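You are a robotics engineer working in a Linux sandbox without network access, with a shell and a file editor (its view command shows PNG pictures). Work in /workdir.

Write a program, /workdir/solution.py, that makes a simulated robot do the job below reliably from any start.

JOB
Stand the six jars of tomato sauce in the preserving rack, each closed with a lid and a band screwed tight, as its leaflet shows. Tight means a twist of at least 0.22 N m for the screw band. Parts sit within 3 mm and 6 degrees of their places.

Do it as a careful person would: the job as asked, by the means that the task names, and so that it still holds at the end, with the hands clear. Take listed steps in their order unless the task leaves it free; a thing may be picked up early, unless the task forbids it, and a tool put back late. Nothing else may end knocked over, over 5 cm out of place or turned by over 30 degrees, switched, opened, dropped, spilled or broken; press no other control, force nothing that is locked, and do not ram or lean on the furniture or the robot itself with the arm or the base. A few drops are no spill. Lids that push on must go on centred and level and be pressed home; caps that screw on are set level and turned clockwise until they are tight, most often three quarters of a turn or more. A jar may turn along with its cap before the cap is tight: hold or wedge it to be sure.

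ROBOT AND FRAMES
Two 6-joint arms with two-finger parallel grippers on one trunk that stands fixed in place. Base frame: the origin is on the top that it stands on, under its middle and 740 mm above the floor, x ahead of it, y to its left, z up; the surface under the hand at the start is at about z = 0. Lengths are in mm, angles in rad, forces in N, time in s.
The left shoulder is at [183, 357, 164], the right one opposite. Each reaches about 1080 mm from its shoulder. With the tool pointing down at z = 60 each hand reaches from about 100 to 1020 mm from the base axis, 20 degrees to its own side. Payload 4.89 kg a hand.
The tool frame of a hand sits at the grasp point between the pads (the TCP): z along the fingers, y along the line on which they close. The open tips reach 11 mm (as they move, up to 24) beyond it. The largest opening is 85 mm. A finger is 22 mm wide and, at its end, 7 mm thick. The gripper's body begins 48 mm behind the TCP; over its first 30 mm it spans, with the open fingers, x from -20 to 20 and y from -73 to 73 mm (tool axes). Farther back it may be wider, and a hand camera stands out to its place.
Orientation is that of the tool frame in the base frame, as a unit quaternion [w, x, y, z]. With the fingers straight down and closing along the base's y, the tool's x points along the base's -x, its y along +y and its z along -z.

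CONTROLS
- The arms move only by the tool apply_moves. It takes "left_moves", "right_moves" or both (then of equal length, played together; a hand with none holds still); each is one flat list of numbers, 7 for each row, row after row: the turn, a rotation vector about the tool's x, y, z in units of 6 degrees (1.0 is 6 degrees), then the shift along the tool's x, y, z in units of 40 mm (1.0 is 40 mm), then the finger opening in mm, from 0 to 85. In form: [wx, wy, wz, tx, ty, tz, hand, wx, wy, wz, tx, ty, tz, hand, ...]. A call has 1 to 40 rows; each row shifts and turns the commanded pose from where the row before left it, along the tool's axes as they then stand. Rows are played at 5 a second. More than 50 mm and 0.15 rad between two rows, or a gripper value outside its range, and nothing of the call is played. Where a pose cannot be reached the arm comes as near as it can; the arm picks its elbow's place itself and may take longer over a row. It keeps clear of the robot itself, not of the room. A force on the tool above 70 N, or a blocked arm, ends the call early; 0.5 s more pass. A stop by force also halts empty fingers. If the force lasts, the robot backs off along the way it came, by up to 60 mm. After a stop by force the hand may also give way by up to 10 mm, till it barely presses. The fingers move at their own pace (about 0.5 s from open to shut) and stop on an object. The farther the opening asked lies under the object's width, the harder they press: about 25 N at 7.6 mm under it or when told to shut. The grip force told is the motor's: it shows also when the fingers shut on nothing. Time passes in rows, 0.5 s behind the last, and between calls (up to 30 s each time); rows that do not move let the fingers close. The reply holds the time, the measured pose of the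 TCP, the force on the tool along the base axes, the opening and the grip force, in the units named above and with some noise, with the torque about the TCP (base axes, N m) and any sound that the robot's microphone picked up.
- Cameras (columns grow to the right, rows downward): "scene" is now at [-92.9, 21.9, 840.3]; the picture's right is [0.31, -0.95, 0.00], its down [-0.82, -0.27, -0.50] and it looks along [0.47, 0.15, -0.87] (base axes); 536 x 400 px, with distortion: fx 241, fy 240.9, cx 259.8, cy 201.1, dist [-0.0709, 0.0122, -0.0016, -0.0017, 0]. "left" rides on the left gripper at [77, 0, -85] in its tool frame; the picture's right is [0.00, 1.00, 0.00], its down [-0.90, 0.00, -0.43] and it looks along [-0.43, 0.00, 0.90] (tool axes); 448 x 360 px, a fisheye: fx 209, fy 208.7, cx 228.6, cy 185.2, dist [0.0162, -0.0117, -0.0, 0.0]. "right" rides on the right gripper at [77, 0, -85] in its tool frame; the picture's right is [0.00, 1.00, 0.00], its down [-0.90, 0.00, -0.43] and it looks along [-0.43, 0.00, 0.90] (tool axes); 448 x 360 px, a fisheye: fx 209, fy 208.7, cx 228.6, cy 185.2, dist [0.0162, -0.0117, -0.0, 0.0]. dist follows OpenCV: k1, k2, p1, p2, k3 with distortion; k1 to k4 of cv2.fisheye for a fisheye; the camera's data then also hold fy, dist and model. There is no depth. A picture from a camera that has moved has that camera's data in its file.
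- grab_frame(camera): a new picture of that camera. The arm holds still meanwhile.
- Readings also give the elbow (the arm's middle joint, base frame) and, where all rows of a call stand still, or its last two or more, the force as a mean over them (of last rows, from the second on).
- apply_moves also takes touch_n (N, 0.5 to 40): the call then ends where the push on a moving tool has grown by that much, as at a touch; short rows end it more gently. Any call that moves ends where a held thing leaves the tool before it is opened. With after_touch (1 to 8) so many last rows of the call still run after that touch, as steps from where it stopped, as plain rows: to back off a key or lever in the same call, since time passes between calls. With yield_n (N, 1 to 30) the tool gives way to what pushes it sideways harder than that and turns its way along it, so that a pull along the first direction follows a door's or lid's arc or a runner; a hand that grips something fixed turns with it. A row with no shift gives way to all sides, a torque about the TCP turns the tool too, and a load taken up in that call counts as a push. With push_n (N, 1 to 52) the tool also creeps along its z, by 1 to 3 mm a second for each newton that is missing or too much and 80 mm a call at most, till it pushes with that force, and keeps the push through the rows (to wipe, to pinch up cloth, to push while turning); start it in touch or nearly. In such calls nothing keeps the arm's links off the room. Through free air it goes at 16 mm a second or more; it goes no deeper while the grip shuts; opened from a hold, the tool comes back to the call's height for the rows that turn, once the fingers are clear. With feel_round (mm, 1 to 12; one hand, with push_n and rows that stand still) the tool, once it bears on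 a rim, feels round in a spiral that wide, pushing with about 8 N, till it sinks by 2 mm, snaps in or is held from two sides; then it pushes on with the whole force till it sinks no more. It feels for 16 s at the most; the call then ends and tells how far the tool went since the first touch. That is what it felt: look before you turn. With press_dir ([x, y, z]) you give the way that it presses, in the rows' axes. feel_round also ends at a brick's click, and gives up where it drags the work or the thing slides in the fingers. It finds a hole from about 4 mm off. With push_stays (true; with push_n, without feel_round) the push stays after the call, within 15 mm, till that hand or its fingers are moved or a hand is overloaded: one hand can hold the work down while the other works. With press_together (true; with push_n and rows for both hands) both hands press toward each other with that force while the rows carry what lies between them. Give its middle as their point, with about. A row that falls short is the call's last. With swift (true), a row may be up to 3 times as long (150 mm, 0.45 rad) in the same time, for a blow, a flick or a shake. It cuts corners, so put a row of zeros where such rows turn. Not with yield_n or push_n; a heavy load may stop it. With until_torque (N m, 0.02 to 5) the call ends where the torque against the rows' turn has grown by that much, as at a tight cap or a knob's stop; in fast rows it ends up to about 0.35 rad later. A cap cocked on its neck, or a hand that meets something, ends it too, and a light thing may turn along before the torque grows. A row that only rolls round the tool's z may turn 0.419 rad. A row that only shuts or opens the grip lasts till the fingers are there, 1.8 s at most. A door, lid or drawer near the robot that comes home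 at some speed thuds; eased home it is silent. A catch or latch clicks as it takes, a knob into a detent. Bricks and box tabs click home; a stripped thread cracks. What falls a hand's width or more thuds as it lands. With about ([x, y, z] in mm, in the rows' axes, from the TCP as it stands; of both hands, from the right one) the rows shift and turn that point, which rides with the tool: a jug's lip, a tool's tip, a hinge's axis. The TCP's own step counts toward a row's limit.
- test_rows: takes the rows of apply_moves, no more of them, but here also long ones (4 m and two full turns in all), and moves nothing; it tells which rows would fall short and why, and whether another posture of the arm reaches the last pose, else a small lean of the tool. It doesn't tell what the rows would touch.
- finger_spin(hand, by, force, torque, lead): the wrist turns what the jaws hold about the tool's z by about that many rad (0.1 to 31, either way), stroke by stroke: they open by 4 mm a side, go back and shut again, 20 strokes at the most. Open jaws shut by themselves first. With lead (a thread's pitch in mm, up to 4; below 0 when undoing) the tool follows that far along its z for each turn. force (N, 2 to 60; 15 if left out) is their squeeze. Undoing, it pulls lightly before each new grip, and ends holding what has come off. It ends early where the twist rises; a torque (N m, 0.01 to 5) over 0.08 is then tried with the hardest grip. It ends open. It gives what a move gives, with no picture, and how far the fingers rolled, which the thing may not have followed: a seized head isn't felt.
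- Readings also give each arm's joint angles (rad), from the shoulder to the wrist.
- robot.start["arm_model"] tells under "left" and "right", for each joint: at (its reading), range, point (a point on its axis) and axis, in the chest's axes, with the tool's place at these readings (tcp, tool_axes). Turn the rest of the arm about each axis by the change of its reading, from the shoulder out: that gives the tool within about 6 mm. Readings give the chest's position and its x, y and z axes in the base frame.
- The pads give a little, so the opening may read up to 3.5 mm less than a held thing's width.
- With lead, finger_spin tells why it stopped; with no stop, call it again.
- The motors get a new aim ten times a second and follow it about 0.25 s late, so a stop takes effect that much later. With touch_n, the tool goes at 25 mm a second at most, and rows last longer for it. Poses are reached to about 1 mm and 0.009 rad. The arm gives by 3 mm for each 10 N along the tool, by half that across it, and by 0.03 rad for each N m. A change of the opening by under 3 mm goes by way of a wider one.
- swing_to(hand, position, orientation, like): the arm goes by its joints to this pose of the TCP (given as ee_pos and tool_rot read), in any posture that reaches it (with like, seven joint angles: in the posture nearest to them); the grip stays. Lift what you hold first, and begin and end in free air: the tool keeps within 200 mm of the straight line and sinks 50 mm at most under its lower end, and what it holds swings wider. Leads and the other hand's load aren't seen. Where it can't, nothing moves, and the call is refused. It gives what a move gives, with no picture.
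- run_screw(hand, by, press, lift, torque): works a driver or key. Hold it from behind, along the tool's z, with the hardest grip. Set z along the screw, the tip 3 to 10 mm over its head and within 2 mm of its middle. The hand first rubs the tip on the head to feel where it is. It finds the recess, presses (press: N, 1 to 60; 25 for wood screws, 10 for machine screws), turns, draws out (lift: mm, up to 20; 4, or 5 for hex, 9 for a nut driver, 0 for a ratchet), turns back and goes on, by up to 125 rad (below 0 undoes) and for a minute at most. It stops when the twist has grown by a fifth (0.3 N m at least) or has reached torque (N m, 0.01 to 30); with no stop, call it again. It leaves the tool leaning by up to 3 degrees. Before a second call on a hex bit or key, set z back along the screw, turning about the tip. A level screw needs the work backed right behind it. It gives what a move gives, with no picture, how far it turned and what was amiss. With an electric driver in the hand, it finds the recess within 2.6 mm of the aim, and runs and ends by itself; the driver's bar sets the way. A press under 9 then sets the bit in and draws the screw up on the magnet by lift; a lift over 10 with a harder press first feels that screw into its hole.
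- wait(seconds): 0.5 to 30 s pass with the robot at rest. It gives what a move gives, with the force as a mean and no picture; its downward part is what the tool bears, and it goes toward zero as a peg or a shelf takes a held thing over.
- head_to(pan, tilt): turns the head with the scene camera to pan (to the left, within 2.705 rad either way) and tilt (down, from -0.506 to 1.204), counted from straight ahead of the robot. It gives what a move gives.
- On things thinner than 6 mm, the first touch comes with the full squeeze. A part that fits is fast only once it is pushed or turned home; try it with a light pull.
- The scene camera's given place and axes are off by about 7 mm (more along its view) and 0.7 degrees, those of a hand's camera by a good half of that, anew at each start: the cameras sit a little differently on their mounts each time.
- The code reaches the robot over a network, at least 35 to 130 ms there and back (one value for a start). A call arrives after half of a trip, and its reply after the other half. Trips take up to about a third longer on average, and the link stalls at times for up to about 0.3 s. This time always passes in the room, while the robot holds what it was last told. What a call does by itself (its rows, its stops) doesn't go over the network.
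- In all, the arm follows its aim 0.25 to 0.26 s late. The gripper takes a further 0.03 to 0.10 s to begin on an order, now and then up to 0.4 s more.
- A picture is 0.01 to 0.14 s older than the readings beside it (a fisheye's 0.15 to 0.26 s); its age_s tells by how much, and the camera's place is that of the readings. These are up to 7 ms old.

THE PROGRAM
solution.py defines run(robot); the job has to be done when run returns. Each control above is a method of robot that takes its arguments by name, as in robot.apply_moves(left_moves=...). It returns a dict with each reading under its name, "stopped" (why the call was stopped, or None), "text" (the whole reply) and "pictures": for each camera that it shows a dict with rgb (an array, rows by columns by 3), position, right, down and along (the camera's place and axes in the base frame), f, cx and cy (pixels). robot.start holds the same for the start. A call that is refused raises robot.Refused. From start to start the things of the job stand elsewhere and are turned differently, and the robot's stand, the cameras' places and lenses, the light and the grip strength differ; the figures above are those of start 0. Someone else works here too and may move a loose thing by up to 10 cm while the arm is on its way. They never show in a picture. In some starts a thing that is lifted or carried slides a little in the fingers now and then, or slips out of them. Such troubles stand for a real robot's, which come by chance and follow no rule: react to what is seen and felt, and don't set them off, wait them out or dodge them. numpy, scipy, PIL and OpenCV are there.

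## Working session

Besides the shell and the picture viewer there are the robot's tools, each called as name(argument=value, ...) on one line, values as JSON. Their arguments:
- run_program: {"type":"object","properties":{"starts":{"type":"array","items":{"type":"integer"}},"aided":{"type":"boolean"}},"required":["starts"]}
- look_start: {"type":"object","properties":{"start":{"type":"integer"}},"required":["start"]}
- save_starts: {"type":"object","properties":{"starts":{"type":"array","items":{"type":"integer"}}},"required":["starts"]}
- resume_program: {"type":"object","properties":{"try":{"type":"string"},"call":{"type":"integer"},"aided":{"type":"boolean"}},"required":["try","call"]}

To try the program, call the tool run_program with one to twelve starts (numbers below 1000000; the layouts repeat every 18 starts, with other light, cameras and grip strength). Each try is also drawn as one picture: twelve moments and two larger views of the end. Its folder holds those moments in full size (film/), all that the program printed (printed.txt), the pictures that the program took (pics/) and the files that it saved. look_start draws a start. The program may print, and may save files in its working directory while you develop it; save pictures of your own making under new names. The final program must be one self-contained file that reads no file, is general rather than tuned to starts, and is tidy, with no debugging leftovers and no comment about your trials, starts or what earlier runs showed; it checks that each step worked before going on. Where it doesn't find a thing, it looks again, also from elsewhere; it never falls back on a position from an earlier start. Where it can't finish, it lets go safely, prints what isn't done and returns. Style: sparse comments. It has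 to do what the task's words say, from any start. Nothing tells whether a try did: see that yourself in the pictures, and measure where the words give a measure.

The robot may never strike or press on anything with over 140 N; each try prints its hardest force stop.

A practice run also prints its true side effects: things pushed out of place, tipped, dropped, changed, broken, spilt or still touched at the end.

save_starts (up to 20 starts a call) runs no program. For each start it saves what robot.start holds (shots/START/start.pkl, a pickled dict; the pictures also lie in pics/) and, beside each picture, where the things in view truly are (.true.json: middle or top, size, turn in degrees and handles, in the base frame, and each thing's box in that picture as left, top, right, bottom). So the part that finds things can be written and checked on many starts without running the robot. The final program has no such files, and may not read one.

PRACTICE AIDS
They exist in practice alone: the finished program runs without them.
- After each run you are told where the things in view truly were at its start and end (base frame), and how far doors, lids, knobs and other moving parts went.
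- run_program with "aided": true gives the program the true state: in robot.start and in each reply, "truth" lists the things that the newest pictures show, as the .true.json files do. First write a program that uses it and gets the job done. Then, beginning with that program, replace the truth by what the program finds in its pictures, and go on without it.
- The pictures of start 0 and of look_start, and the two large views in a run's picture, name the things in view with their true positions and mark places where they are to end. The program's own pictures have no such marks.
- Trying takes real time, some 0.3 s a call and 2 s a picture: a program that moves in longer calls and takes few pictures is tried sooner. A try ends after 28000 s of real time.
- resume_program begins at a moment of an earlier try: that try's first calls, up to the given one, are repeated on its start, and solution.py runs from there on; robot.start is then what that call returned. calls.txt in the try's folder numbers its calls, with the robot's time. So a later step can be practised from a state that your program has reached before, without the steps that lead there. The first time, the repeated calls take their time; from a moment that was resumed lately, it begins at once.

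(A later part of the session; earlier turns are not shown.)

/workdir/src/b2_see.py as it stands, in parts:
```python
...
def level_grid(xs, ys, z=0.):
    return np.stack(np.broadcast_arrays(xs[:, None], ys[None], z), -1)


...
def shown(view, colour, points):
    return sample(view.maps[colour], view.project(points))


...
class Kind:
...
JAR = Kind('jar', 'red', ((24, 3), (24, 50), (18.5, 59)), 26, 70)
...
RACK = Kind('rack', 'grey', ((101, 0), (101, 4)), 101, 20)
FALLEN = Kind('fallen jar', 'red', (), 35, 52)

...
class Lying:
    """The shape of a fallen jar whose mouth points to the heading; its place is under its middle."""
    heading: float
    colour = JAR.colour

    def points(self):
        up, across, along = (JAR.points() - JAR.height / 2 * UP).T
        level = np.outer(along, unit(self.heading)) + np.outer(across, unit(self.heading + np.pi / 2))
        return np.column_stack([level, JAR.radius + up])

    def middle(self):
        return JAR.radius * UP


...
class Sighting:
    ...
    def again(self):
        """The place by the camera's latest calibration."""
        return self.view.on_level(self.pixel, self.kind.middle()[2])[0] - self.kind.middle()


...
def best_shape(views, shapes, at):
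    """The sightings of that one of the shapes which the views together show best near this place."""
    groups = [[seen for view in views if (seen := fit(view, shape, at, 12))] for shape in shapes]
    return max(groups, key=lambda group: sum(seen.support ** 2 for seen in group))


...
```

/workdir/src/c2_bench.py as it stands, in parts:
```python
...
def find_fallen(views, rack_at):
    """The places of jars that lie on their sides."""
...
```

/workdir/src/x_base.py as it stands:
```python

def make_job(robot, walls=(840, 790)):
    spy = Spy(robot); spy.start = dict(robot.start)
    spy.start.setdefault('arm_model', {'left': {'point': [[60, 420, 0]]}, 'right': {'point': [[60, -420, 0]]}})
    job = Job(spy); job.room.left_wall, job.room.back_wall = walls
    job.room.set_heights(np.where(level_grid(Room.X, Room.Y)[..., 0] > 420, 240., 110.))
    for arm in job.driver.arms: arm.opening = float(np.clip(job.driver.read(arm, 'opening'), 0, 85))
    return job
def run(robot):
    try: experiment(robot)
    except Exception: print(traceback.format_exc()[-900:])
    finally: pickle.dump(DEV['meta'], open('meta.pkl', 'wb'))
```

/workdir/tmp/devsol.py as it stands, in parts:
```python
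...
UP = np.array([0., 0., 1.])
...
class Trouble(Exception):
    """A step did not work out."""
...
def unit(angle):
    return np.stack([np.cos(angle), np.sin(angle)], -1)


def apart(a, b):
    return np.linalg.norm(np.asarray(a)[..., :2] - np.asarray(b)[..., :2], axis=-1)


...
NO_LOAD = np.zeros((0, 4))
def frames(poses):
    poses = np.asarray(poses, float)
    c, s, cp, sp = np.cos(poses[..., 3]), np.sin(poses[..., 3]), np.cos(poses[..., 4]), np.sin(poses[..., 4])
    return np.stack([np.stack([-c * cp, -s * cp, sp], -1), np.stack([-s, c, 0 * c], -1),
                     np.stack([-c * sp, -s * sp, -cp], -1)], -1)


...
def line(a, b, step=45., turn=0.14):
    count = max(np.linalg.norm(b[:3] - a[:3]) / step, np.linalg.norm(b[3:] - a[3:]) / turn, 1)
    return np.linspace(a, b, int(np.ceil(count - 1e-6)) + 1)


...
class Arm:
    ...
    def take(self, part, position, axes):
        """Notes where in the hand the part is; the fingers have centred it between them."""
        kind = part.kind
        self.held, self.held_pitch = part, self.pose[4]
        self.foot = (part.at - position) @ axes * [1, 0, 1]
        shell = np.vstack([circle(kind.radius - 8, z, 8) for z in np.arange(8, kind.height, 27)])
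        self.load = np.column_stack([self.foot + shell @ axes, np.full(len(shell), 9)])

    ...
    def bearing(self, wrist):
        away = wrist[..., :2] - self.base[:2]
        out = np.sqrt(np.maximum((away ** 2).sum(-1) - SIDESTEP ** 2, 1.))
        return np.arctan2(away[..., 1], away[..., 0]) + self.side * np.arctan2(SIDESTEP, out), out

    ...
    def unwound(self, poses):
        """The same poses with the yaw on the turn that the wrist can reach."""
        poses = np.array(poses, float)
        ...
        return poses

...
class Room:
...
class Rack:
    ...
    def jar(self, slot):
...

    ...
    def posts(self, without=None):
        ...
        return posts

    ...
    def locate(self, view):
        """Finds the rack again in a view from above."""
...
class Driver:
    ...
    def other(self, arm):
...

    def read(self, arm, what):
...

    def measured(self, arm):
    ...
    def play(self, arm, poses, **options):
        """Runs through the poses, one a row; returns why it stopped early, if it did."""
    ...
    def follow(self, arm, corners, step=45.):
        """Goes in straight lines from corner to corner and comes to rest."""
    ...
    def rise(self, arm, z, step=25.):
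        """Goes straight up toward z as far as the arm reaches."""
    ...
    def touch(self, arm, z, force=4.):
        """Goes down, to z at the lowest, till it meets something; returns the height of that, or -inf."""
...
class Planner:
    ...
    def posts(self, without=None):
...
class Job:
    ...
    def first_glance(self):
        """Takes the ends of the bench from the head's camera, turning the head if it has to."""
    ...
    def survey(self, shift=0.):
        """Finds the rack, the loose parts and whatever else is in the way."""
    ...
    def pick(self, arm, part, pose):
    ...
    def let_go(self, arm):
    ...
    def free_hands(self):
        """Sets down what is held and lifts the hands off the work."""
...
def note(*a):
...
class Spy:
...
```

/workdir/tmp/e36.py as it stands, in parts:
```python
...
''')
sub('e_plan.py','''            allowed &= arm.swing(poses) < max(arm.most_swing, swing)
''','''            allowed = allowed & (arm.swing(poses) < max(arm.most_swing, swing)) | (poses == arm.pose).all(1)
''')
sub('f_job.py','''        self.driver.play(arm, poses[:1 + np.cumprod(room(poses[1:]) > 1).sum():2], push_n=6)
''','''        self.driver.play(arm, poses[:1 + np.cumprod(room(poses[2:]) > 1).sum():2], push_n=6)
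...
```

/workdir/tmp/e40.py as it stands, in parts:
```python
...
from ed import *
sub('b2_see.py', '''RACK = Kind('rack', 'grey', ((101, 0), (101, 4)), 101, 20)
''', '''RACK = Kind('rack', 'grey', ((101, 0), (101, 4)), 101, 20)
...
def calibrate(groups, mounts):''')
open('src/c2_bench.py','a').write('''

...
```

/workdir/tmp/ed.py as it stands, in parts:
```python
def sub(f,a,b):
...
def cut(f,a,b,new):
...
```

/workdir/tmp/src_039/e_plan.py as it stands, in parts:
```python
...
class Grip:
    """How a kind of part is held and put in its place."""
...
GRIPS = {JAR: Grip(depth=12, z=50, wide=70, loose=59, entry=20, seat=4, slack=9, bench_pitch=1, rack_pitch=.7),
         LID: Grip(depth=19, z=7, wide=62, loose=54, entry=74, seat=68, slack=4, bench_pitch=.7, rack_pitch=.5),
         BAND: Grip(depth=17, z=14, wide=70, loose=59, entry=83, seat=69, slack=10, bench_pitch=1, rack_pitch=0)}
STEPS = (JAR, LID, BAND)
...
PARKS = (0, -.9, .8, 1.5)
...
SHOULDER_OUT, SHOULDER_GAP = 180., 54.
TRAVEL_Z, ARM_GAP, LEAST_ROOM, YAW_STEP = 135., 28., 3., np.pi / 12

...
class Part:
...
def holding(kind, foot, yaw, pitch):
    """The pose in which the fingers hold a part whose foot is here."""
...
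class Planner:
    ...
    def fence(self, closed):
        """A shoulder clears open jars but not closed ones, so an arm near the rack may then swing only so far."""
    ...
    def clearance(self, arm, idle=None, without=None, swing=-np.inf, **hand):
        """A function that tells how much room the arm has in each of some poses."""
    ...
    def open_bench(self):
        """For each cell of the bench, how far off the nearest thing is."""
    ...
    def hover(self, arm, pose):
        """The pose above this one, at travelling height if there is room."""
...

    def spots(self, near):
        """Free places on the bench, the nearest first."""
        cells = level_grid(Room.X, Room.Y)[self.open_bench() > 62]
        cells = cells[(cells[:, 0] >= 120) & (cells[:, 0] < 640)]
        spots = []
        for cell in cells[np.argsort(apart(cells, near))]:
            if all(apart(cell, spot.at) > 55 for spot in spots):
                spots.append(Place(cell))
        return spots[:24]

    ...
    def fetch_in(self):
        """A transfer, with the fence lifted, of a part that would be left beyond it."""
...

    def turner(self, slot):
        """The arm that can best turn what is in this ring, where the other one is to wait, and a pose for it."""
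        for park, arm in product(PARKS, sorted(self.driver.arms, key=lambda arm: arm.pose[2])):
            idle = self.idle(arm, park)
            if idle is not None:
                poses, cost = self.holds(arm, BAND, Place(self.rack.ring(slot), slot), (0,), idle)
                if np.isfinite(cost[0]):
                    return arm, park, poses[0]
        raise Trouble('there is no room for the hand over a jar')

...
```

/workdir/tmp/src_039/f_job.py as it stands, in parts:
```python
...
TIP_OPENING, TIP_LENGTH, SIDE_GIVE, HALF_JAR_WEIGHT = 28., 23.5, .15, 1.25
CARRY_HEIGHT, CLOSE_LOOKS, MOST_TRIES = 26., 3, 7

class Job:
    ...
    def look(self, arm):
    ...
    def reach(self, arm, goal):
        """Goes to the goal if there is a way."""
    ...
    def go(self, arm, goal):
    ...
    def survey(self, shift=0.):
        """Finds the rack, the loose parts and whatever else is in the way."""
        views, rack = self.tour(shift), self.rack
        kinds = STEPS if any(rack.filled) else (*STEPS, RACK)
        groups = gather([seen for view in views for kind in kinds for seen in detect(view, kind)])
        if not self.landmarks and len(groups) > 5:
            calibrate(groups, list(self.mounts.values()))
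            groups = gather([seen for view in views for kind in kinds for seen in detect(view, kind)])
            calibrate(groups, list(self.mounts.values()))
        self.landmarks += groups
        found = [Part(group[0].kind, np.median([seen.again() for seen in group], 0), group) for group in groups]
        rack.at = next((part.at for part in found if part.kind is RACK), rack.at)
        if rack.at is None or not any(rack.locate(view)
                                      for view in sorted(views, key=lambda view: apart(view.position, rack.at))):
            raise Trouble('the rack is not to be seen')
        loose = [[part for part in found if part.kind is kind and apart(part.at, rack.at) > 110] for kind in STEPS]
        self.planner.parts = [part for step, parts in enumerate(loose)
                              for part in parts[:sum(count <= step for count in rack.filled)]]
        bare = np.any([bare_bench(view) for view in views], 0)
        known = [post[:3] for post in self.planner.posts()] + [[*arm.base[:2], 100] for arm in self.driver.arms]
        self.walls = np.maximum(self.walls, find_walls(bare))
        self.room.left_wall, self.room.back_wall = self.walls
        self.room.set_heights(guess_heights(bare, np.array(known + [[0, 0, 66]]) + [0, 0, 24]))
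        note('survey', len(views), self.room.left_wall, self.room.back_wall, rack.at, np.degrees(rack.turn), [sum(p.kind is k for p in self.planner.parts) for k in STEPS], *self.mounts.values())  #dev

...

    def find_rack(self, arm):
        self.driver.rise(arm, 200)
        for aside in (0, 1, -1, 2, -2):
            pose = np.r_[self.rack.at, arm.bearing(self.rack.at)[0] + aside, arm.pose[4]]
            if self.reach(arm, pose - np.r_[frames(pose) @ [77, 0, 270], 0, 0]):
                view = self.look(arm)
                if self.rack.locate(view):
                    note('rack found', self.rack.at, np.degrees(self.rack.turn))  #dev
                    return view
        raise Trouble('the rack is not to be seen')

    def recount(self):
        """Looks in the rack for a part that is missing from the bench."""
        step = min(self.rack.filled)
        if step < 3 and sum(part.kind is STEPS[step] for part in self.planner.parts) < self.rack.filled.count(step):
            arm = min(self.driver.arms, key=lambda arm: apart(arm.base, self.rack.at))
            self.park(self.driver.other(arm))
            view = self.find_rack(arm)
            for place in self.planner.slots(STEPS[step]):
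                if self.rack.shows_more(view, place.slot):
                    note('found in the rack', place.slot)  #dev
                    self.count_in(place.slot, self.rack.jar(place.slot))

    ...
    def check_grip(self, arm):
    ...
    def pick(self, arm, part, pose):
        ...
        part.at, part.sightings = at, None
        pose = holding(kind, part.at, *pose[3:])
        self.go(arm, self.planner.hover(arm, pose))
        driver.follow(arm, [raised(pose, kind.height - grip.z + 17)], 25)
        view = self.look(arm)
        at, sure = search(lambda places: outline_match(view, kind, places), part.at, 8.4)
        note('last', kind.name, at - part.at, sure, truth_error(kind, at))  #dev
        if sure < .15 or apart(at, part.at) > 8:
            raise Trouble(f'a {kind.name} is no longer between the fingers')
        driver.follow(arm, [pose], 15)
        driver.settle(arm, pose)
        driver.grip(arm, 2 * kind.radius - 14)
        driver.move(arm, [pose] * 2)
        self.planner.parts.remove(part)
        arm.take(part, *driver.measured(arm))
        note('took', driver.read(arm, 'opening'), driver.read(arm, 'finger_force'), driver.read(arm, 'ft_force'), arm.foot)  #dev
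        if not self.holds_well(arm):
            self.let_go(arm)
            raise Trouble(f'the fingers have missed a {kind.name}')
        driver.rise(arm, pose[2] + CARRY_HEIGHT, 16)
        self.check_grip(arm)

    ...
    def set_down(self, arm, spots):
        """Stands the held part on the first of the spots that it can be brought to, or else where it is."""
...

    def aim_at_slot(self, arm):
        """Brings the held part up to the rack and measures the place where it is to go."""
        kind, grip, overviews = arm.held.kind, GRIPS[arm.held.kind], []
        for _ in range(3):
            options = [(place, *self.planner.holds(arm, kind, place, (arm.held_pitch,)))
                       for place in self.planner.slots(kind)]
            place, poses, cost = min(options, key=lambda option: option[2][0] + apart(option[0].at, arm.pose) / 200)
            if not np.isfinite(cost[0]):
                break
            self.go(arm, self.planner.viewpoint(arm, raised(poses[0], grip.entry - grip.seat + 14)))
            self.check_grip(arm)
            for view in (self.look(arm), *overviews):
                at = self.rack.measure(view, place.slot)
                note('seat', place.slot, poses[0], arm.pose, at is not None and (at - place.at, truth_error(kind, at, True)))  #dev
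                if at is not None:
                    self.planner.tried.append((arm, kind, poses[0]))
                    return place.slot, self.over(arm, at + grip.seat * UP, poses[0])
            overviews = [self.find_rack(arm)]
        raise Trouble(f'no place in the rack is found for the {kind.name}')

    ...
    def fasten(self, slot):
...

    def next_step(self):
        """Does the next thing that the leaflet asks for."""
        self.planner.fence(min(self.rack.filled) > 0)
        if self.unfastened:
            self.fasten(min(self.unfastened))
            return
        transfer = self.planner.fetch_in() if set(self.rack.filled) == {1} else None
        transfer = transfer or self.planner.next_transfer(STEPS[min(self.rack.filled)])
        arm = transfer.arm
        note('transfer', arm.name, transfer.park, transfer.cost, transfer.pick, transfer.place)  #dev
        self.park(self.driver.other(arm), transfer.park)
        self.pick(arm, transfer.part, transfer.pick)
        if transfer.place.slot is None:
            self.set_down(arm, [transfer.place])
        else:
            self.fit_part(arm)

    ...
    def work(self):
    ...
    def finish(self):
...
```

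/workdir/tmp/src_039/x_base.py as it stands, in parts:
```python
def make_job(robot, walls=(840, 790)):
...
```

```bash
cd /workdir && cat > tmp/e41.py <<'EOF'
import sys; sys.path.insert(0,'tmp')
from ed import *
sub('b2_see.py', "FALLEN = Kind('fallen jar', 'red', (), 35, 52)", "FALLEN = Kind('fallen jar', 'red', ((23.6, 3), (23.6, 48), (17.5, 59)), 35, 52)")
sub('b2_see.py', "    colour = JAR.colour\n", "    colour = FALLEN.colour\n")
sub('b2_see.py', "(JAR.points() - JAR.height / 2 * UP).T", "(FALLEN.points() - JAR.height / 2 * UP).T")
open('src/c2_bench.py','a').write('''

def free_beside(seen):
    """Whether the bench is bare on both sides of a fallen jar."""
    ways = seen.kind.heading + np.pi / 2 + np.array([[0], [np.pi]]) + np.linspace(-.6, .6, 7)
    points = seen.at + np.vstack([np.column_stack([r * unit(ways.ravel()), np.zeros(ways.size)]) for r in (44, 56)])
    return shown(seen.view, 'wood', points).mean() > .85
''')
sub('e_plan.py', '''bench_pitch=1, rack_pitch=0)}''', '''bench_pitch=1, rack_pitch=0),
         FALLEN: Grip(depth=0, z=27, wide=85, loose=85, entry=0, seat=0, slack=0, bench_pitch=0, rack_pitch=0)}''')
sub('e_plan.py', '''    def spots(self, near):
        """Free places on the bench, the nearest first."""
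        cells = level_grid(Room.X, Room.Y)[self.open_bench() > 62]''', '''    def spots(self, near, room=62):
        """Free places on the bench, the nearest first."""
        cells = level_grid(Room.X, Room.Y)[self.open_bench() > room]''')
sub('e_plan.py', '''    def turner(self, slot):''', '''    def roomiest(self, part, kind, chains):
        """Of some chains of poses that lift this part, the one with most room, its arm and the other one's park."""
        for park in PARKS:
            found = []
            for arm, chain in product(self.driver.arms, np.array(chains)):
                idle = self.idle(arm, park)
                if idle is not None:
                    chain = chain + arm.unwound(chain[0]) - chain[0]
                    room = self.clearance(arm, idle, part, opening=GRIPS[kind].wide, load=NO_LOAD)(chain)
                    if room.min() > LEAST_ROOM:
                        found.append((room.mean(), arm, park, kind, chain))
            if found:
                return max(found, key=lambda option: option[0])[1:]
        return None

    def by_sides(self, part, heading):
        """A leaning grasp of a fallen jar; leaning as far the other way then brings it upright."""
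        pinch = GRIPS[JAR].z
        foot = part.at + np.r_[(pinch - JAR.height / 2) * unit(heading), JAR.radius - pinch]
        stages = [(0, 1), (25, 1)] + [(50, share) for share in np.linspace(1, -1, 7)]
        chains = [[holding(JAR, foot + lift * UP, yaw, share * lean) for lift, share in stages]
                  for yaw, lean in ((heading, np.pi / 4), (heading + np.pi, -np.pi / 4))]
        return self.roomiest(part, JAR, chains)

    def by_ends(self, part, heading):
        chains = [[holding(FALLEN, part.at + lift * UP, heading + turn, 0) for lift in (0, 15, CARRY_HEIGHT)]
                  for turn in (-np.pi / 2, np.pi / 2)]
        return self.roomiest(part, FALLEN, chains)

    def turner(self, slot):''')
sub('e_plan.py', "TRAVEL_Z, ARM_GAP, LEAST_ROOM, YAW_STEP = 135., 28., 3., np.pi / 12", "TRAVEL_Z, CARRY_HEIGHT, ARM_GAP, LEAST_ROOM, YAW_STEP = 135., 26., 28., 3., np.pi / 12")
sub('f_job.py', "CARRY_HEIGHT, CLOSE_LOOKS, MOST_TRIES = 26., 3, 7", "CLOSE_LOOKS, MOST_TRIES = 3, 9")
sub('f_job.py', '''        self.planner.parts = [part for step, parts in enumerate(loose)''', '''        if self.planner.tried and 0 in rack.filled:
            for at in find_fallen(views, rack.at):
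                loose[0] = [part for part in loose[0] if apart(part.at, at) > 35] + [Part(FALLEN, at)]
        self.planner.parts = [part for step, parts in enumerate(loose)''')
cut('f_job.py', "    def find_rack(self, arm):", "    def recount(self):", '''    def overviews(self, arm, at, height):
        """Pictures from straight above a place, with the hand turned in one way after another."""
        self.driver.rise(arm, 200)
        for aside in (0, 1, -1, 2, -2):
            pose = np.r_[at, arm.bearing(at)[0] + aside, arm.held_pitch if arm.held else 0]
            if self.reach(arm, pose - np.r_[frames(pose) @ [77, 0, height], 0, 0]):
                yield self.look(arm)

    def find_rack(self, arm):
        for view in self.overviews(arm, self.rack.at, 270):
            if self.rack.locate(view):
                note('rack found', self.rack.at, np.degrees(self.rack.turn))  #dev
                return view
        raise Trouble('the rack is not to be seen')

''')
sub('f_job.py', '''            raise Trouble(f'a {kind.name} is no longer between the fingers')
        driver.follow''', '''            raise Trouble(f'a {kind.name} is no longer between the fingers')
        self.grasp(arm, part, pose)

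    def grasp(self, arm, part, pose):
        driver, kind = self.driver, part.kind
        driver.follow''')
sub('f_job.py', '''    def aim_at_slot(self, arm):''', '''    def inspect(self, part):
        """Sees from close by where a fallen jar lies and which way it points."""
        shapes = [Lying(heading) for heading in np.radians(np.arange(0, 360, 4))]
        for arm in sorted(self.driver.arms, key=lambda arm: apart(arm.base, part.at)):
            self.park(self.driver.other(arm))
            for view in self.overviews(arm, part.at, 150):
                for seen in best_shape([view], shapes, part.at):
                    note('inspect', seen.at, np.degrees(seen.kind.heading), seen.support, free_beside(seen))  #dev
                    if seen.support > .5:
                        return seen
        raise Trouble('a fallen jar is no longer where it was')

    def stand_up(self, part):
        """Stands a fallen jar on its foot; one that lies against something is first carried to a free spot."""
        planner, seen = self.planner, self.inspect(part)
        part.at, heading = seen.at, seen.kind.heading
        plan = free_beside(seen) and planner.by_sides(part, heading) or planner.by_ends(part, heading)
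        if not plan:
            raise Trouble('there is no room to take hold of a fallen jar')
        arm, park, kind, chain = plan
        note('stand up', arm.name, park, kind.name, chain[0])  #dev
        self.park(self.driver.other(arm), park)
        arm.opening = GRIPS[kind].wide
        self.go(arm, planner.hover(arm, chain[0]))
        part.kind = kind
        self.grasp(arm, part, chain[0])
        self.driver.follow(arm, chain[2:])
        self.check_grip(arm)
        part.at = arm.pose[:3] - holding(kind, np.zeros(3), *arm.pose[3:])[:3]
        arm.take(part, *self.driver.measured(arm))
        self.set_down(arm, planner.spots(arm.pose, 85))

    def aim_at_slot(self, arm):''')
cut('f_job.py', "    def next_step(self):", "        transfer = self.planner.fetch_in()", '''    def next_step(self):
        """Does the next thing that the leaflet asks for."""
        self.planner.fence(min(self.rack.filled) > 0)
        loose = {part.kind: part for part in self.planner.parts}
        if self.unfastened:
            self.fasten(min(self.unfastened))
        elif FALLEN in loose and JAR not in loose:
            self.stand_up(loose[FALLEN])
        else:
            self.bring_part()

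    def bring_part(self):
''')
EOF
python3 tmp/e41.py && cat > src/x_exp.py <<'EOF'
def experiment(robot):
    job = make_job(robot, (800, 790))
    job.rack.at, job.rack.turn, job.rack.filled = np.array([311., 36, 0]), np.radians(21), FILLED
    job.planner.tried.append((None, None, None))
    job.first_glance = lambda: None
    to_do = job.to_do
    job.to_do = lambda: {'jars': to_do()['jars to stand in the rack']}
    try: job.work()
    finally: job.finish()
EOF
sed -n '425,436p' runs/037_start84/calls.txt; python3 - <<'EOF'
import numpy as np
for s in range(6): print(s,(np.array([311,36])+68.5*np.array([np.cos(np.radians(21+60*s)),np.sin(np.radians(21+60*s))])).round())
EOF
grep -n "" runs/037_start84/film.png >/dev/null; python3 tmp/pics.py 037_start84 370 440
```

```text
425 532.1 s apply_moves
426 533.4 s apply_moves
427 535.2 s apply_moves
428 536.6 s apply_moves
429 537.6 s apply_moves
430 537.8 s test_rows
431 541.2 s apply_moves
432 542.2 s apply_moves
433 542.3 s grab_frame
434 542.4 s test_rows
435 546.6 s apply_moves
436 547.6 s apply_moves
0 [375.  61.]
1 [322. 104.]
2 [258.  79.]
3 [247.  11.]
4 [300. -32.]
5 [364.  -7.]
372(462s l 310,36,355) 376(467s l 282,495,217) 381(476s l 224,479,181) 392(492s l 301,-22,177) 404(507s l 84,277,247) 409(511s l 87,274,208) 418(523s l 417,-49,208)
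```

```bash
cd /workdir && sed -i 's/arm.held_pitch if arm.held else 0\]/arm.held_pitch]/' src/f_job.py && sed -i 's/FILLED/[1, 1, 1, 0, 0, 0]/' src/x_exp.py && ./build.sh x_base.py x_exp.py && cat lg.sh
```

```text
#!/bin/bash
grep -E '^[0-9]+ c' runs/$1/log.txt | grep -vE "${2:- (settle|touch|felt|took|after|ring|below) }" | sed -E 's/stopped in row [0-9]+ \((left|right) hand\): //; s/; the commanded.*measured one//; s/ 0\.00\]/]/g; s/Place\(at=array\(//; s/,  *0\. *\]\),//; s/the force on the tool changed.*tool got/T/' | cut -c1-150
```

resume_program(try="037_start84", call=429)

```text
start 84: the program ran to its end; ended at 508 s after 26 calls; force stops 6, the hardest at 81 N; side effects: pressed on wallx- with the arm or base; picture: runs/040_start84/film.png
truly, at the start (base frame, mm): preserving rack middle [311.0, 36.0, 52.0], turned -99.0 degrees; sauce jar middle [218.0, 205.0, 35.0], turned -65.0 degrees; jar lid middle [235.0, -331.0, 8.0], turned 46.0 degrees; sauce jar middle [85.0, 271.0, 35.0], turned 145.0 degrees; jar lid middle [147.0, -129.0, 8.0], turned 154.0 degrees; sauce jar middle [415.0, 401.0, 35.0], turned 134.0 degrees; jar lid middle [299.0, -117.0, 8.0], turned -92.0 degrees; sauce jar middle [299.0, 498.0, 35.0], turned 177.0 degrees; jar lid middle [567.0, -244.0, 8.0], turned 129.0 degrees; sauce jar middle [324.0, 217.0, 35.0], turned 157.0 degrees; jar lid middle [274.0, -257.0, 8.0], turned -80.0 degrees; sauce jar middle [399.0, 298.0, 35.0], turned 81.0 degrees; jar lid middle [529.0, -172.0, 8.0], turned 84.0 degrees; screw band middle [257.0, 337.0, 11.0], turned 12.0 degrees; screw band middle [96.0, 218.0, 11.0], turned -65.0 degrees; screw band middle [435.0, 492.0, 11.0], turned -37.0 degrees
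truly, at the end (base frame, mm): preserving rack middle [312.0, 15.0, 52.0], turned -90.0 degrees; sauce jar middle [254.0, 47.0, 39.0], turned -1.0 degrees; jar lid middle [235.0, -331.0, 8.0], turned 46.0 degrees; sauce jar middle [46.0, 231.0, 35.0], turned 93.0 degrees; jar lid middle [147.0, -129.0, 8.0], turned 154.0 degrees; sauce jar middle [419.0, -72.0, 26.0], turned 86.0 degrees; jar lid middle [299.0, -115.0, 8.0], turned -92.0 degrees; sauce jar middle [299.0, 498.0, 35.0], turned 177.0 degrees; jar lid middle [567.0, -244.0, 8.0], turned 129.0 degrees; sauce jar middle [313.0, 71.0, 41.0], turned 180.0 degrees; jar lid middle [274.0, -257.0, 8.0], turned -80.0 degrees; sauce jar middle [371.0, 47.0, 39.0], turned 3.0 degrees; jar lid middle [529.0, -172.0, 8.0], turned 84.0 degrees; screw band middle [257.0, 337.0, 11.0], turned 12.0 degrees; screw band middle [110.0, 11.0, 26.0], turned 52.0 degrees; screw band middle [435.0, 492.0, 11.0], turned -37.0 degrees
the left arm was stopped: stopped in row 5 (left hand): the arm was blocked (forearm on something outside); the commanded pose is now the measured one; looking again
the left arm was stopped: stopped in row 3 (left hand): the arm was blocked; the commanded pose is now the measured one; looking again
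the left arm was stopped: stopped in row 2 (left hand): the arm was blocked (forearm on something outside); the commanded pose is now the measured one; looking again
the left arm was stopped: stopped in row 2 (left hand): the arm was blocked (forearm on something outside); the commanded pose is now the measured one; looking again
the left arm was stopped: stopped in row 2 (left hand): the arm was blocked (forearm on something outside); the commanded pose is now the measured one; looking again
Traceback (most recent call last):
  File "solution.py", line 1632, in run
    try: experiment(robot)
         ~~~~~~~~~~^^^^^^^
  File "solution.py", line 1642, in experiment
    try: job.work()
         ~~~~~~~~^^
  File "solution.py", line 1539, in work
    raise Trouble('no further step succeeds')
<run_path>.Trouble: no further step succeeds
```

View /workdir/runs/040_start84/film.png

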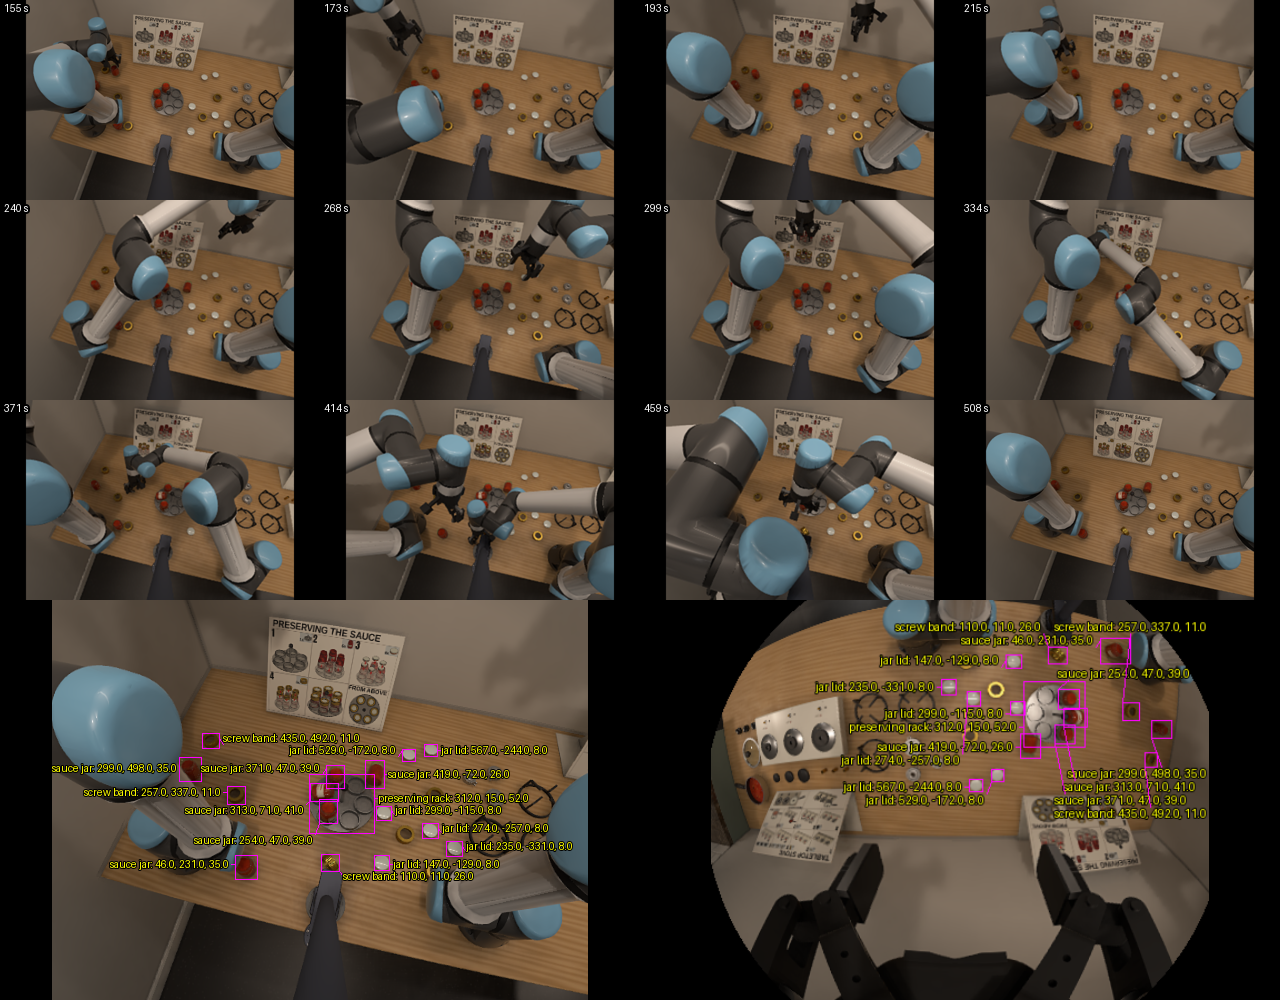

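```bash
cd /workdir && cut -c1-260 runs/040_start84/log.txt | head -12; python3 - <<'EOF'
a=[l.split() for l in open('/workdir/runs/037_start84/calls.txt')]; b=[l.split() for l in open('/workdir/runs/040_start84/calls.txt')]
print(len(a),len(b)); d=0
for x,y in zip(a,b):
    e=round(float(y[1])-float(x[1]),1)
    if abs(e-d)>.25: print(x,y)
    d=e
    if int(x[0])>300: break
EOF
```

```text
489 c6 p0 STOPPED stopped in row 5 (left hand): the arm was blocked (forearm on something outside); the commanded pose is now the measured one
489 c6 p0 TROUBLE the left arm was stopped: stopped in row 5 (left hand): the arm was blocked (forearm on something outside); the commanded pose is now the measured one
492 c10 p1 STOPPED stopped in row 3 (left hand): the arm was blocked; the commanded pose is now the measured one
492 c10 p1 TROUBLE the left arm was stopped: stopped in row 3 (left hand): the arm was blocked; the commanded pose is now the measured one
495 c14 p2 STOPPED stopped in row 2 (left hand): the arm was blocked (forearm on something outside); the commanded pose is now the measured one
495 c14 p2 TROUBLE the left arm was stopped: stopped in row 2 (left hand): the arm was blocked (forearm on something outside); the commanded pose is now the measured one
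503 c22 p4 STOPPED stopped in row 2 (left hand): the arm was blocked (forearm on something outside); the commanded pose is now the measured one
503 c22 p4 TROUBLE the left arm was stopped: stopped in row 2 (left hand): the arm was blocked (forearm on something outside); the commanded pose is now the measured one
504 c24 p4 STOPPED stopped in row 2 (left hand): the arm was blocked (forearm on something outside); the commanded pose is now the measured one
504 c24 p4 TROUBLE the left arm was stopped: stopped in row 2 (left hand): the arm was blocked (forearm on something outside); the commanded pose is now the measured one
744 455
['189', '229.6', 's', 'apply_moves'] ['189', '232.3', 's', 'apply_moves']
['209', '255.9', 's', 'apply_moves'] ['209', '258.0', 's', 'apply_moves']
['239', '290.0', 's', 'apply_moves'] ['239', '292.5', 's', 'apply_moves']
['242', '297.4', 's', 'apply_moves'] ['242', '297.1', 's', 'apply_moves']
['246', '301.5', 's', 'apply_moves'] ['246', '299.1', 's', 'apply_moves']
['250', '307.0', 's', 'apply_moves'] ['250', '301.1', 's', 'apply_moves']
['254', '311.0', 's', 'apply_moves'] ['254', '303.2', 's', 'apply_moves']
['258', '317.3', 's', 'apply_moves'] ['258', '305.6', 's', 'apply_moves']
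['262', '321.8', 's', 'apply_moves'] ['262', '307.7', 's', 'apply_moves']
['267', '327.3', 's', 'apply_moves'] ['267', '312.6', 's', 'apply_moves']
['279', '344.6', 's', 'apply_moves'] ['279', '328.7', 's', 'apply_moves']
['282', '347.3', 's', 'apply_moves'] ['282', '331.9', 's', 'apply_moves']
['284', '353.5', 's', 'apply_moves'] ['284', '333.1', 's', 'apply_moves']
['296', '366.8', 's', 'apply_moves'] ['296', '345.6', 's', 'apply_moves']
['300', '373.0', 's', 'apply_moves'] ['300', '347.6', 's', 'apply_moves']
```

```bash
cd /workdir && cat > src/x_exp.py <<'EOF'
def lay(job, near):
    P, d = job.planner, job.driver
    for part in sorted([p for p in P.parts if p.kind is JAR], key=lambda p: apart(p.at, near)):
        for arm in d.arms:
            idle = P.idle(arm, 0)
            for lean in (-np.pi / 4, np.pi / 4):
                for yaw in P.random.permutation(24) * YAW_STEP:
                    chain = np.array([holding(JAR, part.at + z * UP, yaw, s * lean) for z, s in ((0, 1), (30, 1), (30, 0), (30, -1), (-22, -1))])
                    chain = chain + arm.unwound(chain[0]) - chain[0]
                    if P.clearance(arm, idle, part, opening=70., load=NO_LOAD)(chain).min() > 4 and P.room.clearance(np.r_[part.at[:2], 10, 0][None, None], P.posts(part))[0] > 62:
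                        job.park(d.other(arm)); job.pick(arm, part, chain[0])
                        chain[:, :2] += arm.pose[:2] - chain[0, :2]
                        d.follow(arm, chain[1:4]); d.touch(arm, chain[4, 2] - 6, 4); job.let_go(arm); d.rise(arm, 200)
                        note('LAID', part.at, np.degrees(yaw), lean); return
    raise Trouble('rig: none')
def shove(job, at, heading):
    P, d = job.planner, job.driver
    job.survey(); part = [p for p in P.parts if p.kind is FALLEN][0]
    seen = job.inspect(part); part.at = seen.at
    arm, park, kind, chain = P.by_ends(part, seen.kind.heading)
    job.park(d.other(arm), park); arm.opening = 85.; job.go(arm, P.hover(arm, chain[0])); job.grasp(arm, part, chain[0])
    job.robot.grab_frame(camera=arm.name)
    yaw = heading + np.pi / 2; goal = arm.unwound(holding(FALLEN, np.r_[at, 6.], yaw, 0)); back = np.r_[-90 * unit(yaw), 20, 0, 0]
    job.go(arm, goal + back); d.follow(arm, [goal + back * .2]); d.play(arm, line(arm.pose, goal - back * [.1, .1, 0, 0, 0], 3)[1:], touch_n=3)
    d.follow(arm, [arm.pose + back * [.02, .02, 0, 0, 0]]); d.touch(arm, 18, 4); note('SHOVED', arm.pose); job.let_go(arm); d.rise(arm, 200)
def recover(job):
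    job.first_glance = lambda: None; job.recount = lambda: None
    done = []
    def step():
        fallen = [p for p in job.planner.parts if p.kind is FALLEN]
        if fallen: job.stand_up(fallen[0])
        else: done.append(1)
    job.next_step = step; job.to_do = lambda: {'a': not done}
    job.work()
def experiment(robot):
    job = Job(Spy(robot))
    try:
        job.first_glance(); job.survey()
        lay(job, (324, 217)); shove(job, (525, 269), np.radians(290)); recover(job)
        job.survey(); note('JARS', *[(p.kind.name, p.at) for p in job.planner.parts if p.kind in (JAR, FALLEN)])
    finally: job.finish()
EOF
./build.sh x_base.py x_exp.py
```

```text
(no output)
```

run_program(starts=[84])

```text
start 84: the program ran to its end; ended at 161 s after 113 calls; force stops 0; side effects: none; picture: runs/041_start84/film.png
truly, at the start (base frame, mm): preserving rack middle [311.0, 36.0, 52.0], turned -99.0 degrees; sauce jar middle [218.0, 205.0, 35.0], turned -65.0 degrees; jar lid middle [235.0, -331.0, 8.0], turned 46.0 degrees; sauce jar middle [85.0, 271.0, 35.0], turned 145.0 degrees; jar lid middle [147.0, -129.0, 8.0], turned 154.0 degrees; sauce jar middle [415.0, 401.0, 35.0], turned 134.0 degrees; jar lid middle [299.0, -117.0, 8.0], turned -92.0 degrees; sauce jar middle [299.0, 498.0, 35.0], turned 177.0 degrees; jar lid middle [567.0, -244.0, 8.0], turned 129.0 degrees; sauce jar middle [324.0, 217.0, 35.0], turned 157.0 degrees; jar lid middle [274.0, -257.0, 8.0], turned -80.0 degrees; sauce jar middle [399.0, 298.0, 35.0], turned 81.0 degrees; jar lid middle [529.0, -172.0, 8.0], turned 84.0 degrees; screw band middle [257.0, 337.0, 11.0], turned 12.0 degrees; screw band middle [96.0, 218.0, 11.0], turned -65.0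 degrees; screw band middle [435.0, 492.0, 11.0], turned -37.0 degrees
truly, at the end (base frame, mm): preserving rack middle [311.0, 36.0, 52.0], turned -99.0 degrees; sauce jar middle [218.0, 205.0, 35.0], turned -65.0 degrees; jar lid middle [235.0, -331.0, 8.0], turned 46.0 degrees; sauce jar middle [85.0, 271.0, 35.0], turned 145.0 degrees; jar lid middle [147.0, -129.0, 8.0], turned 154.0 degrees; sauce jar middle [415.0, 401.0, 35.0], turned 134.0 degrees; jar lid middle [299.0, -117.0, 8.0], turned -92.0 degrees; sauce jar middle [299.0, 498.0, 35.0], turned 177.0 degrees; jar lid middle [567.0, -244.0, 8.0], turned 129.0 degrees; sauce jar middle [326.0, 228.0, 26.0], turned 30.0 degrees; jar lid middle [274.0, -257.0, 8.0], turned -80.0 degrees; sauce jar middle [399.0, 298.0, 35.0], turned 81.0 degrees; jar lid middle [529.0, -172.0, 8.0], turned 84.0 degrees; screw band middle [257.0, 337.0, 11.0], turned 12.0 degrees; screw band middle [96.0, 218.0, 11.0], turned -65.0 degrees; screw band middle [435.0, 492.0, 11.0], turned -37.0 degrees
Traceback (most recent call last):
  File "solution.py", line 1632, in run
    try: experiment(robot)
         ~~~~~~~~~~^^^^^^^
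  File "solution.py", line 1673, in experiment
    lay(job, (324, 217)); shove(job, (525, 269), np.radians(290)); recover(job)
                          ~~~~~^^^^^^^^^^^^^^^^^^^^^^^^^^^^^^^^^^
  File "solution.py", line 1658, in shove
    job.go(arm, goal + back); d.follow(arm, [goal + back * .2]); d.play(arm, line(arm.pose, goal - back * [.1, .1, 0, 0, 0], 3)[1:], touch_n=3)
    ~~~~~~^^^^^^^^^^^^^^^^^^
  File "solution.py", line 1098, in go
    raise Trouble(f'the {arm.name} hand finds no way')
<run_path>.Trouble: the left hand finds no way
```

```bash
cd /workdir && ./lg.sh 041_start84 settle | tail -22; python3 tmp/pics.py 041_start84 0 200
```

```text
42 c34 p7 locate 0.823 0.875 2 (0.285 0.353 0.339 0.164 0.113 0.25)
42 c34 p7 survey 8 640.0 790.0 [311.04 36.98] 20.5 (6 6 6) [0.00 0.00 -0.01 0.23 1.42 -1.64] [-0.00 0.00 -0.00 3.94 1.29 3.37]
53 c40 p8 pick jar [323.80 217.71 -0.00] [1.20 -0.70] 0.421 None
57 c45 p9 last jar [-0.50 -1.00] 0.505 None
62 c49 p9 took 52.2 30.9 [-0.80 0.90 1.30] [35.71 0.00 47.61]
72 c52 p9 touch T [324.20 207.10 34.90] [1.70 -0.70 0.20]
76 c55 p9 LAID [325.00 217.01 -0.00] 270.0 -0.785
116 c88 p17 locate 0.686 0.859 2.02 (0.285 0.344 0.345 0.147 0.132 0.211)
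116 c88 p17 survey 8 640.0 790.0 [310.95 37.02] 20.5 (5 6 6) [0.00 0.00 -0.01 -0.02 1.42 -1.82] [-0.00 0.00 0.00 3.97 1.26 3.33]
127 c94 p18 inspect [327.99 231.25] 272.0 0.734 True
141 c102 p18 took 70 30.4 [-0.50 -0.10 0.80] [0.08 0.00 26.40]
142 c104 p19 no room left [440.43 238.22 53.00 0.35] [-4.39]
153 c108 p19 touch T [330.80 230.30 32.70] [-0.50 0.20 -1.60]
40(53s l 323,279,138) 45(57s l 325,338,98) 94(127s l 327,230,232) 104(142s l 405,234,136)
```

```bash
cd /workdir && sed -i 's/lay(job, (324, 217))/lay(job, (399, 298))/' src/x_exp.py && ./build.sh x_base.py x_exp.py
```

```text
(no output)
```

run_program(starts=[84])

```text
start 84: the program ran to its end; ended at 65 s after 48 calls; force stops 0; side effects: none; picture: runs/042_start84/film.png
truly, at the start (base frame, mm): preserving rack middle [311.0, 36.0, 52.0], turned -99.0 degrees; sauce jar middle [218.0, 205.0, 35.0], turned -65.0 degrees; jar lid middle [235.0, -331.0, 8.0], turned 46.0 degrees; sauce jar middle [85.0, 271.0, 35.0], turned 145.0 degrees; jar lid middle [147.0, -129.0, 8.0], turned 154.0 degrees; sauce jar middle [415.0, 401.0, 35.0], turned 134.0 degrees; jar lid middle [299.0, -117.0, 8.0], turned -92.0 degrees; sauce jar middle [299.0, 498.0, 35.0], turned 177.0 degrees; jar lid middle [567.0, -244.0, 8.0], turned 129.0 degrees; sauce jar middle [324.0, 217.0, 35.0], turned 157.0 degrees; jar lid middle [274.0, -257.0, 8.0], turned -80.0 degrees; sauce jar middle [399.0, 298.0, 35.0], turned 81.0 degrees; jar lid middle [529.0, -172.0, 8.0], turned 84.0 degrees; screw band middle [257.0, 337.0, 11.0], turned 12.0 degrees; screw band middle [96.0, 218.0, 11.0], turned -65.0 degrees; screw band middle [435.0, 492.0, 11.0], turned -37.0 degrees
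truly, at the end (base frame, mm): preserving rack middle [311.0, 36.0, 52.0], turned -99.0 degrees; sauce jar middle [218.0, 205.0, 35.0], turned -65.0 degrees; jar lid middle [235.0, -331.0, 8.0], turned 46.0 degrees; sauce jar middle [85.0, 271.0, 35.0], turned 145.0 degrees; jar lid middle [147.0, -129.0, 8.0], turned 154.0 degrees; sauce jar middle [354.0, 467.0, 35.0], turned 124.0 degrees; jar lid middle [299.0, -117.0, 8.0], turned -92.0 degrees; sauce jar middle [299.0, 498.0, 35.0], turned 177.0 degrees; jar lid middle [567.0, -244.0, 8.0], turned 129.0 degrees; sauce jar middle [324.0, 217.0, 35.0], turned 157.0 degrees; jar lid middle [274.0, -257.0, 8.0], turned -80.0 degrees; sauce jar middle [399.0, 298.0, 35.0], turned 81.0 degrees; jar lid middle [529.0, -172.0, 8.0], turned 84.0 degrees; screw band middle [257.0, 337.0, 11.0], turned 12.0 degrees; screw band middle [96.0, 218.0, 11.0], turned -65.0 degrees; screw band middle [435.0, 492.0, 11.0], turned -37.0 degrees
Traceback (most recent call last):
  File "solution.py", line 1632, in run
    try: experiment(robot)
         ~~~~~~~~~~^^^^^^^
  File "solution.py", line 1673, in experiment
    lay(job, (399, 298)); shove(job, (525, 269), np.radians(290)); recover(job)
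    ~~~^^^^^^^^^^^^^^^^^
  File "solution.py", line 1645, in lay
    job.park(d.other(arm)); job.pick(arm, part, chain[0])
                            ~~~~~~~~^^^^^^^^^^^^^^^^^^^^^
  File "solution.py", line 1247, in pick
    raise Trouble(f'a {kind.name} is no longer between the fingers')
<run_path>.Trouble: a jar is no longer between the fingers
```

```bash
cd /workdir && ./lg.sh 042_start84 'settle|locate' | tail -32; python3 tmp/pics.py 042_start84 0 400
```

```text
42 c34 p7 survey 8 640.0 790.0 [310.94 36.87] 20.5 (6 6 6) [0.00 0.00 -0.01 0.16 1.74 -1.54] [-0.00 0.00 0.00 3.90 1.18 3.40]
54 c40 p8 pick jar [414.87 402.85 -0.00] [-1.20 -1.40] 0.452 None
58 c45 p9 last jar [-8.10 8.40] 0.0929 None
40(54s l 448,345,137) 45(58s l 475,295,99)
```

```bash
cd /workdir && python3 - <<'EOF'
s=open('src/x_exp.py').read()
s=s.replace("back = np.r_[-90 * unit(yaw), 20, 0, 0]","back = np.r_[-45 * unit(yaw), 70, 0, 0]")
s=s.replace("job.go(arm, goal + back); d.follow(arm, [goal + back * .2]);","job.go(arm, goal + back); d.follow(arm, [goal + back * [.4, .4, 0, 0, 0]], 15);")
s=s.replace("back * [.02, .02, 0, 0, 0]","back * [.04, .04, 0, 0, 0]").replace("back * [.1, .1, 0, 0, 0]","back * [.25, .25, 0, 0, 0]")
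s=s.replace("def experiment(robot):","""def again(job, f):
    for _ in range(3):
        try: return f()
        except Trouble as t: note('RIG', t); job.free_hands(); job.survey()
def experiment(robot):""")
s=s.replace("lay(job, (399, 298));","again(job, lambda: lay(job, (324, 217)));")
open('src/x_exp.py','w').write(s)
EOF
./build.sh x_base.py x_exp.py
```

```text
(no output)
```

run_program(starts=[84])

```text
start 84: the program ran to its end; ended at 146 s after 109 calls; force stops 0; side effects: none; picture: runs/043_start84/film.png
truly, at the start (base frame, mm): preserving rack middle [311.0, 36.0, 52.0], turned -99.0 degrees; sauce jar middle [218.0, 205.0, 35.0], turned -65.0 degrees; jar lid middle [235.0, -331.0, 8.0], turned 46.0 degrees; sauce jar middle [85.0, 271.0, 35.0], turned 145.0 degrees; jar lid middle [147.0, -129.0, 8.0], turned 154.0 degrees; sauce jar middle [415.0, 401.0, 35.0], turned 134.0 degrees; jar lid middle [299.0, -117.0, 8.0], turned -92.0 degrees; sauce jar middle [299.0, 498.0, 35.0], turned 177.0 degrees; jar lid middle [567.0, -244.0, 8.0], turned 129.0 degrees; sauce jar middle [324.0, 217.0, 35.0], turned 157.0 degrees; jar lid middle [274.0, -257.0, 8.0], turned -80.0 degrees; sauce jar middle [399.0, 298.0, 35.0], turned 81.0 degrees; jar lid middle [529.0, -172.0, 8.0], turned 84.0 degrees; screw band middle [257.0, 337.0, 11.0], turned 12.0 degrees; screw band middle [96.0, 218.0, 11.0], turned -65.0 degrees; screw band middle [435.0, 492.0, 11.0], turned -37.0 degrees
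truly, at the end (base frame, mm): preserving rack middle [311.0, 36.0, 52.0], turned -99.0 degrees; sauce jar middle [218.0, 205.0, 35.0], turned -65.0 degrees; jar lid middle [235.0, -331.0, 8.0], turned 46.0 degrees; sauce jar middle [85.0, 271.0, 35.0], turned 145.0 degrees; jar lid middle [147.0, -129.0, 8.0], turned 154.0 degrees; sauce jar middle [415.0, 401.0, 35.0], turned 134.0 degrees; jar lid middle [299.0, -117.0, 8.0], turned -92.0 degrees; sauce jar middle [299.0, 498.0, 35.0], turned 177.0 degrees; jar lid middle [567.0, -244.0, 8.0], turned 129.0 degrees; sauce jar middle [421.0, 189.0, 26.0], turned -166.0 degrees; jar lid middle [274.0, -257.0, 8.0], turned -80.0 degrees; sauce jar middle [399.0, 298.0, 35.0], turned 81.0 degrees; jar lid middle [529.0, -172.0, 8.0], turned 84.0 degrees; screw band middle [257.0, 337.0, 11.0], turned 12.0 degrees; screw band middle [96.0, 218.0, 11.0], turned -65.0 degrees; screw band middle [435.0, 492.0, 11.0], turned -37.0 degrees
ay(arm, line(arm.pose, goal - back * [.25, .25, 0, 0, 0], 3)[1:], touch_n=3)
    ~~~~~~^^^^^^^^^^^^^^^^^^
  File "solution.py", line 1097, in go
    if not self.reach(arm, goal):
           ~~~~~~~~~~^^^^^^^^^^^
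  File "solution.py", line 1093, in reach
    self.driver.follow(arm, corners, 45 if arm.held is None else 30)
    ~~~~~~~~~~~~~~~~~~^^^^^^^^^^^^^^^^^^^^^^^^^^^^^^^^^^^^^^^^^^^^^^
  File "solution.py", line 711, in follow
    self.move(arm, [(poses[0] + poses[1]) / 2, *poses[1:-1], (poses[-2] + 2 * poses[-1]) / 3, poses[-1]])
    ~~~~~~~~~^^^^^^^^^^^^^^^^^^^^^^^^^^^^^^^^^^^^^^^^^^^^^^^^^^^^^^^^^^^^^^^^^^^^^^^^^^^^^^^^^^^^^^^^^^^^
  File "solution.py", line 704, in move
    raise Trouble(f'the {arm.name} arm was stopped: {stopped}')
<run_path>.Trouble: the left arm was stopped: stopped in row 11 (left hand): the held thing left the tool; the commanded pose is now the measured one
```

```bash
cd /workdir && ./lg.sh 043_start84 'settle|locate' | tail -32; python3 tmp/pics.py 043_start84 0 400
```

```text
42 c34 p7 survey 8 640.0 790.0 [310.90 37.06] 20.5 (6 6 6) [0.00 0.00 -0.01 0.53 1.73 -1.65] [-0.00 0.00 -0.00 3.93 1.28 3.28]
52 c40 p8 pick jar [323.71 217.85 -0.00] [1.80 -1.20] 0.432 None
56 c45 p9 last jar [-0.50 -1.00] 0.507 None
62 c50 p9 took 52 31.4 [-1.50 0.90 0.70] [35.87 0.00 48.31]
72 c53 p9 touch T [325.30 207.80 35.20] [0.10 -0.80 0.80]
76 c56 p9 LAID [325.51 216.65 -0.00] 270.0 -0.785
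116 c89 p17 survey 8 640.0 790.0 [310.93 36.71] 20.5 (5 6 6) [0.00 0.00 -0.01 0.27 1.85 -1.79] [-0.00 0.00 -0.00 3.94 1.25 3.25]
127 c95 p18 inspect [330.21 232.53] 268.0 0.766 True
136 c102 p18 took 70.2 31 [-0.70 -0.10 0.60] [0.05 0.00 27.10]
140 c106 p19 STOPPED the held thing left the tool
40(52s l 322,282,138) 45(56s l 326,338,97) 95(127s l 329,227,233) 104(137s l 253,234,138)
```

```bash
cd /workdir && python3 - <<'EOF'
s=open('src/x_exp.py').read()
s=s.replace("shove(job, (525, 269), np.radians(290)); recover(job)","\n        if apart(job.rack.at, (311, 36)) < 8: again(job, lambda: shove(job, (525, 269), np.radians(290)))\n        recover(job)")
s=s.replace("; \n","\n")
s=s.replace("""        job.survey(); note('JARS', *[(p.kind.name, p.at) for p in job.planner.parts if p.kind in (JAR, FALLEN)])
""","""        note('JARS', *[(p.kind.name, p.at) for p in job.planner.parts if p.kind in (JAR, FALLEN)])
""")
open('src/x_exp.py','w').write(s)
EOF
./build.sh x_base.py x_exp.py
```

```text
(no output)
```

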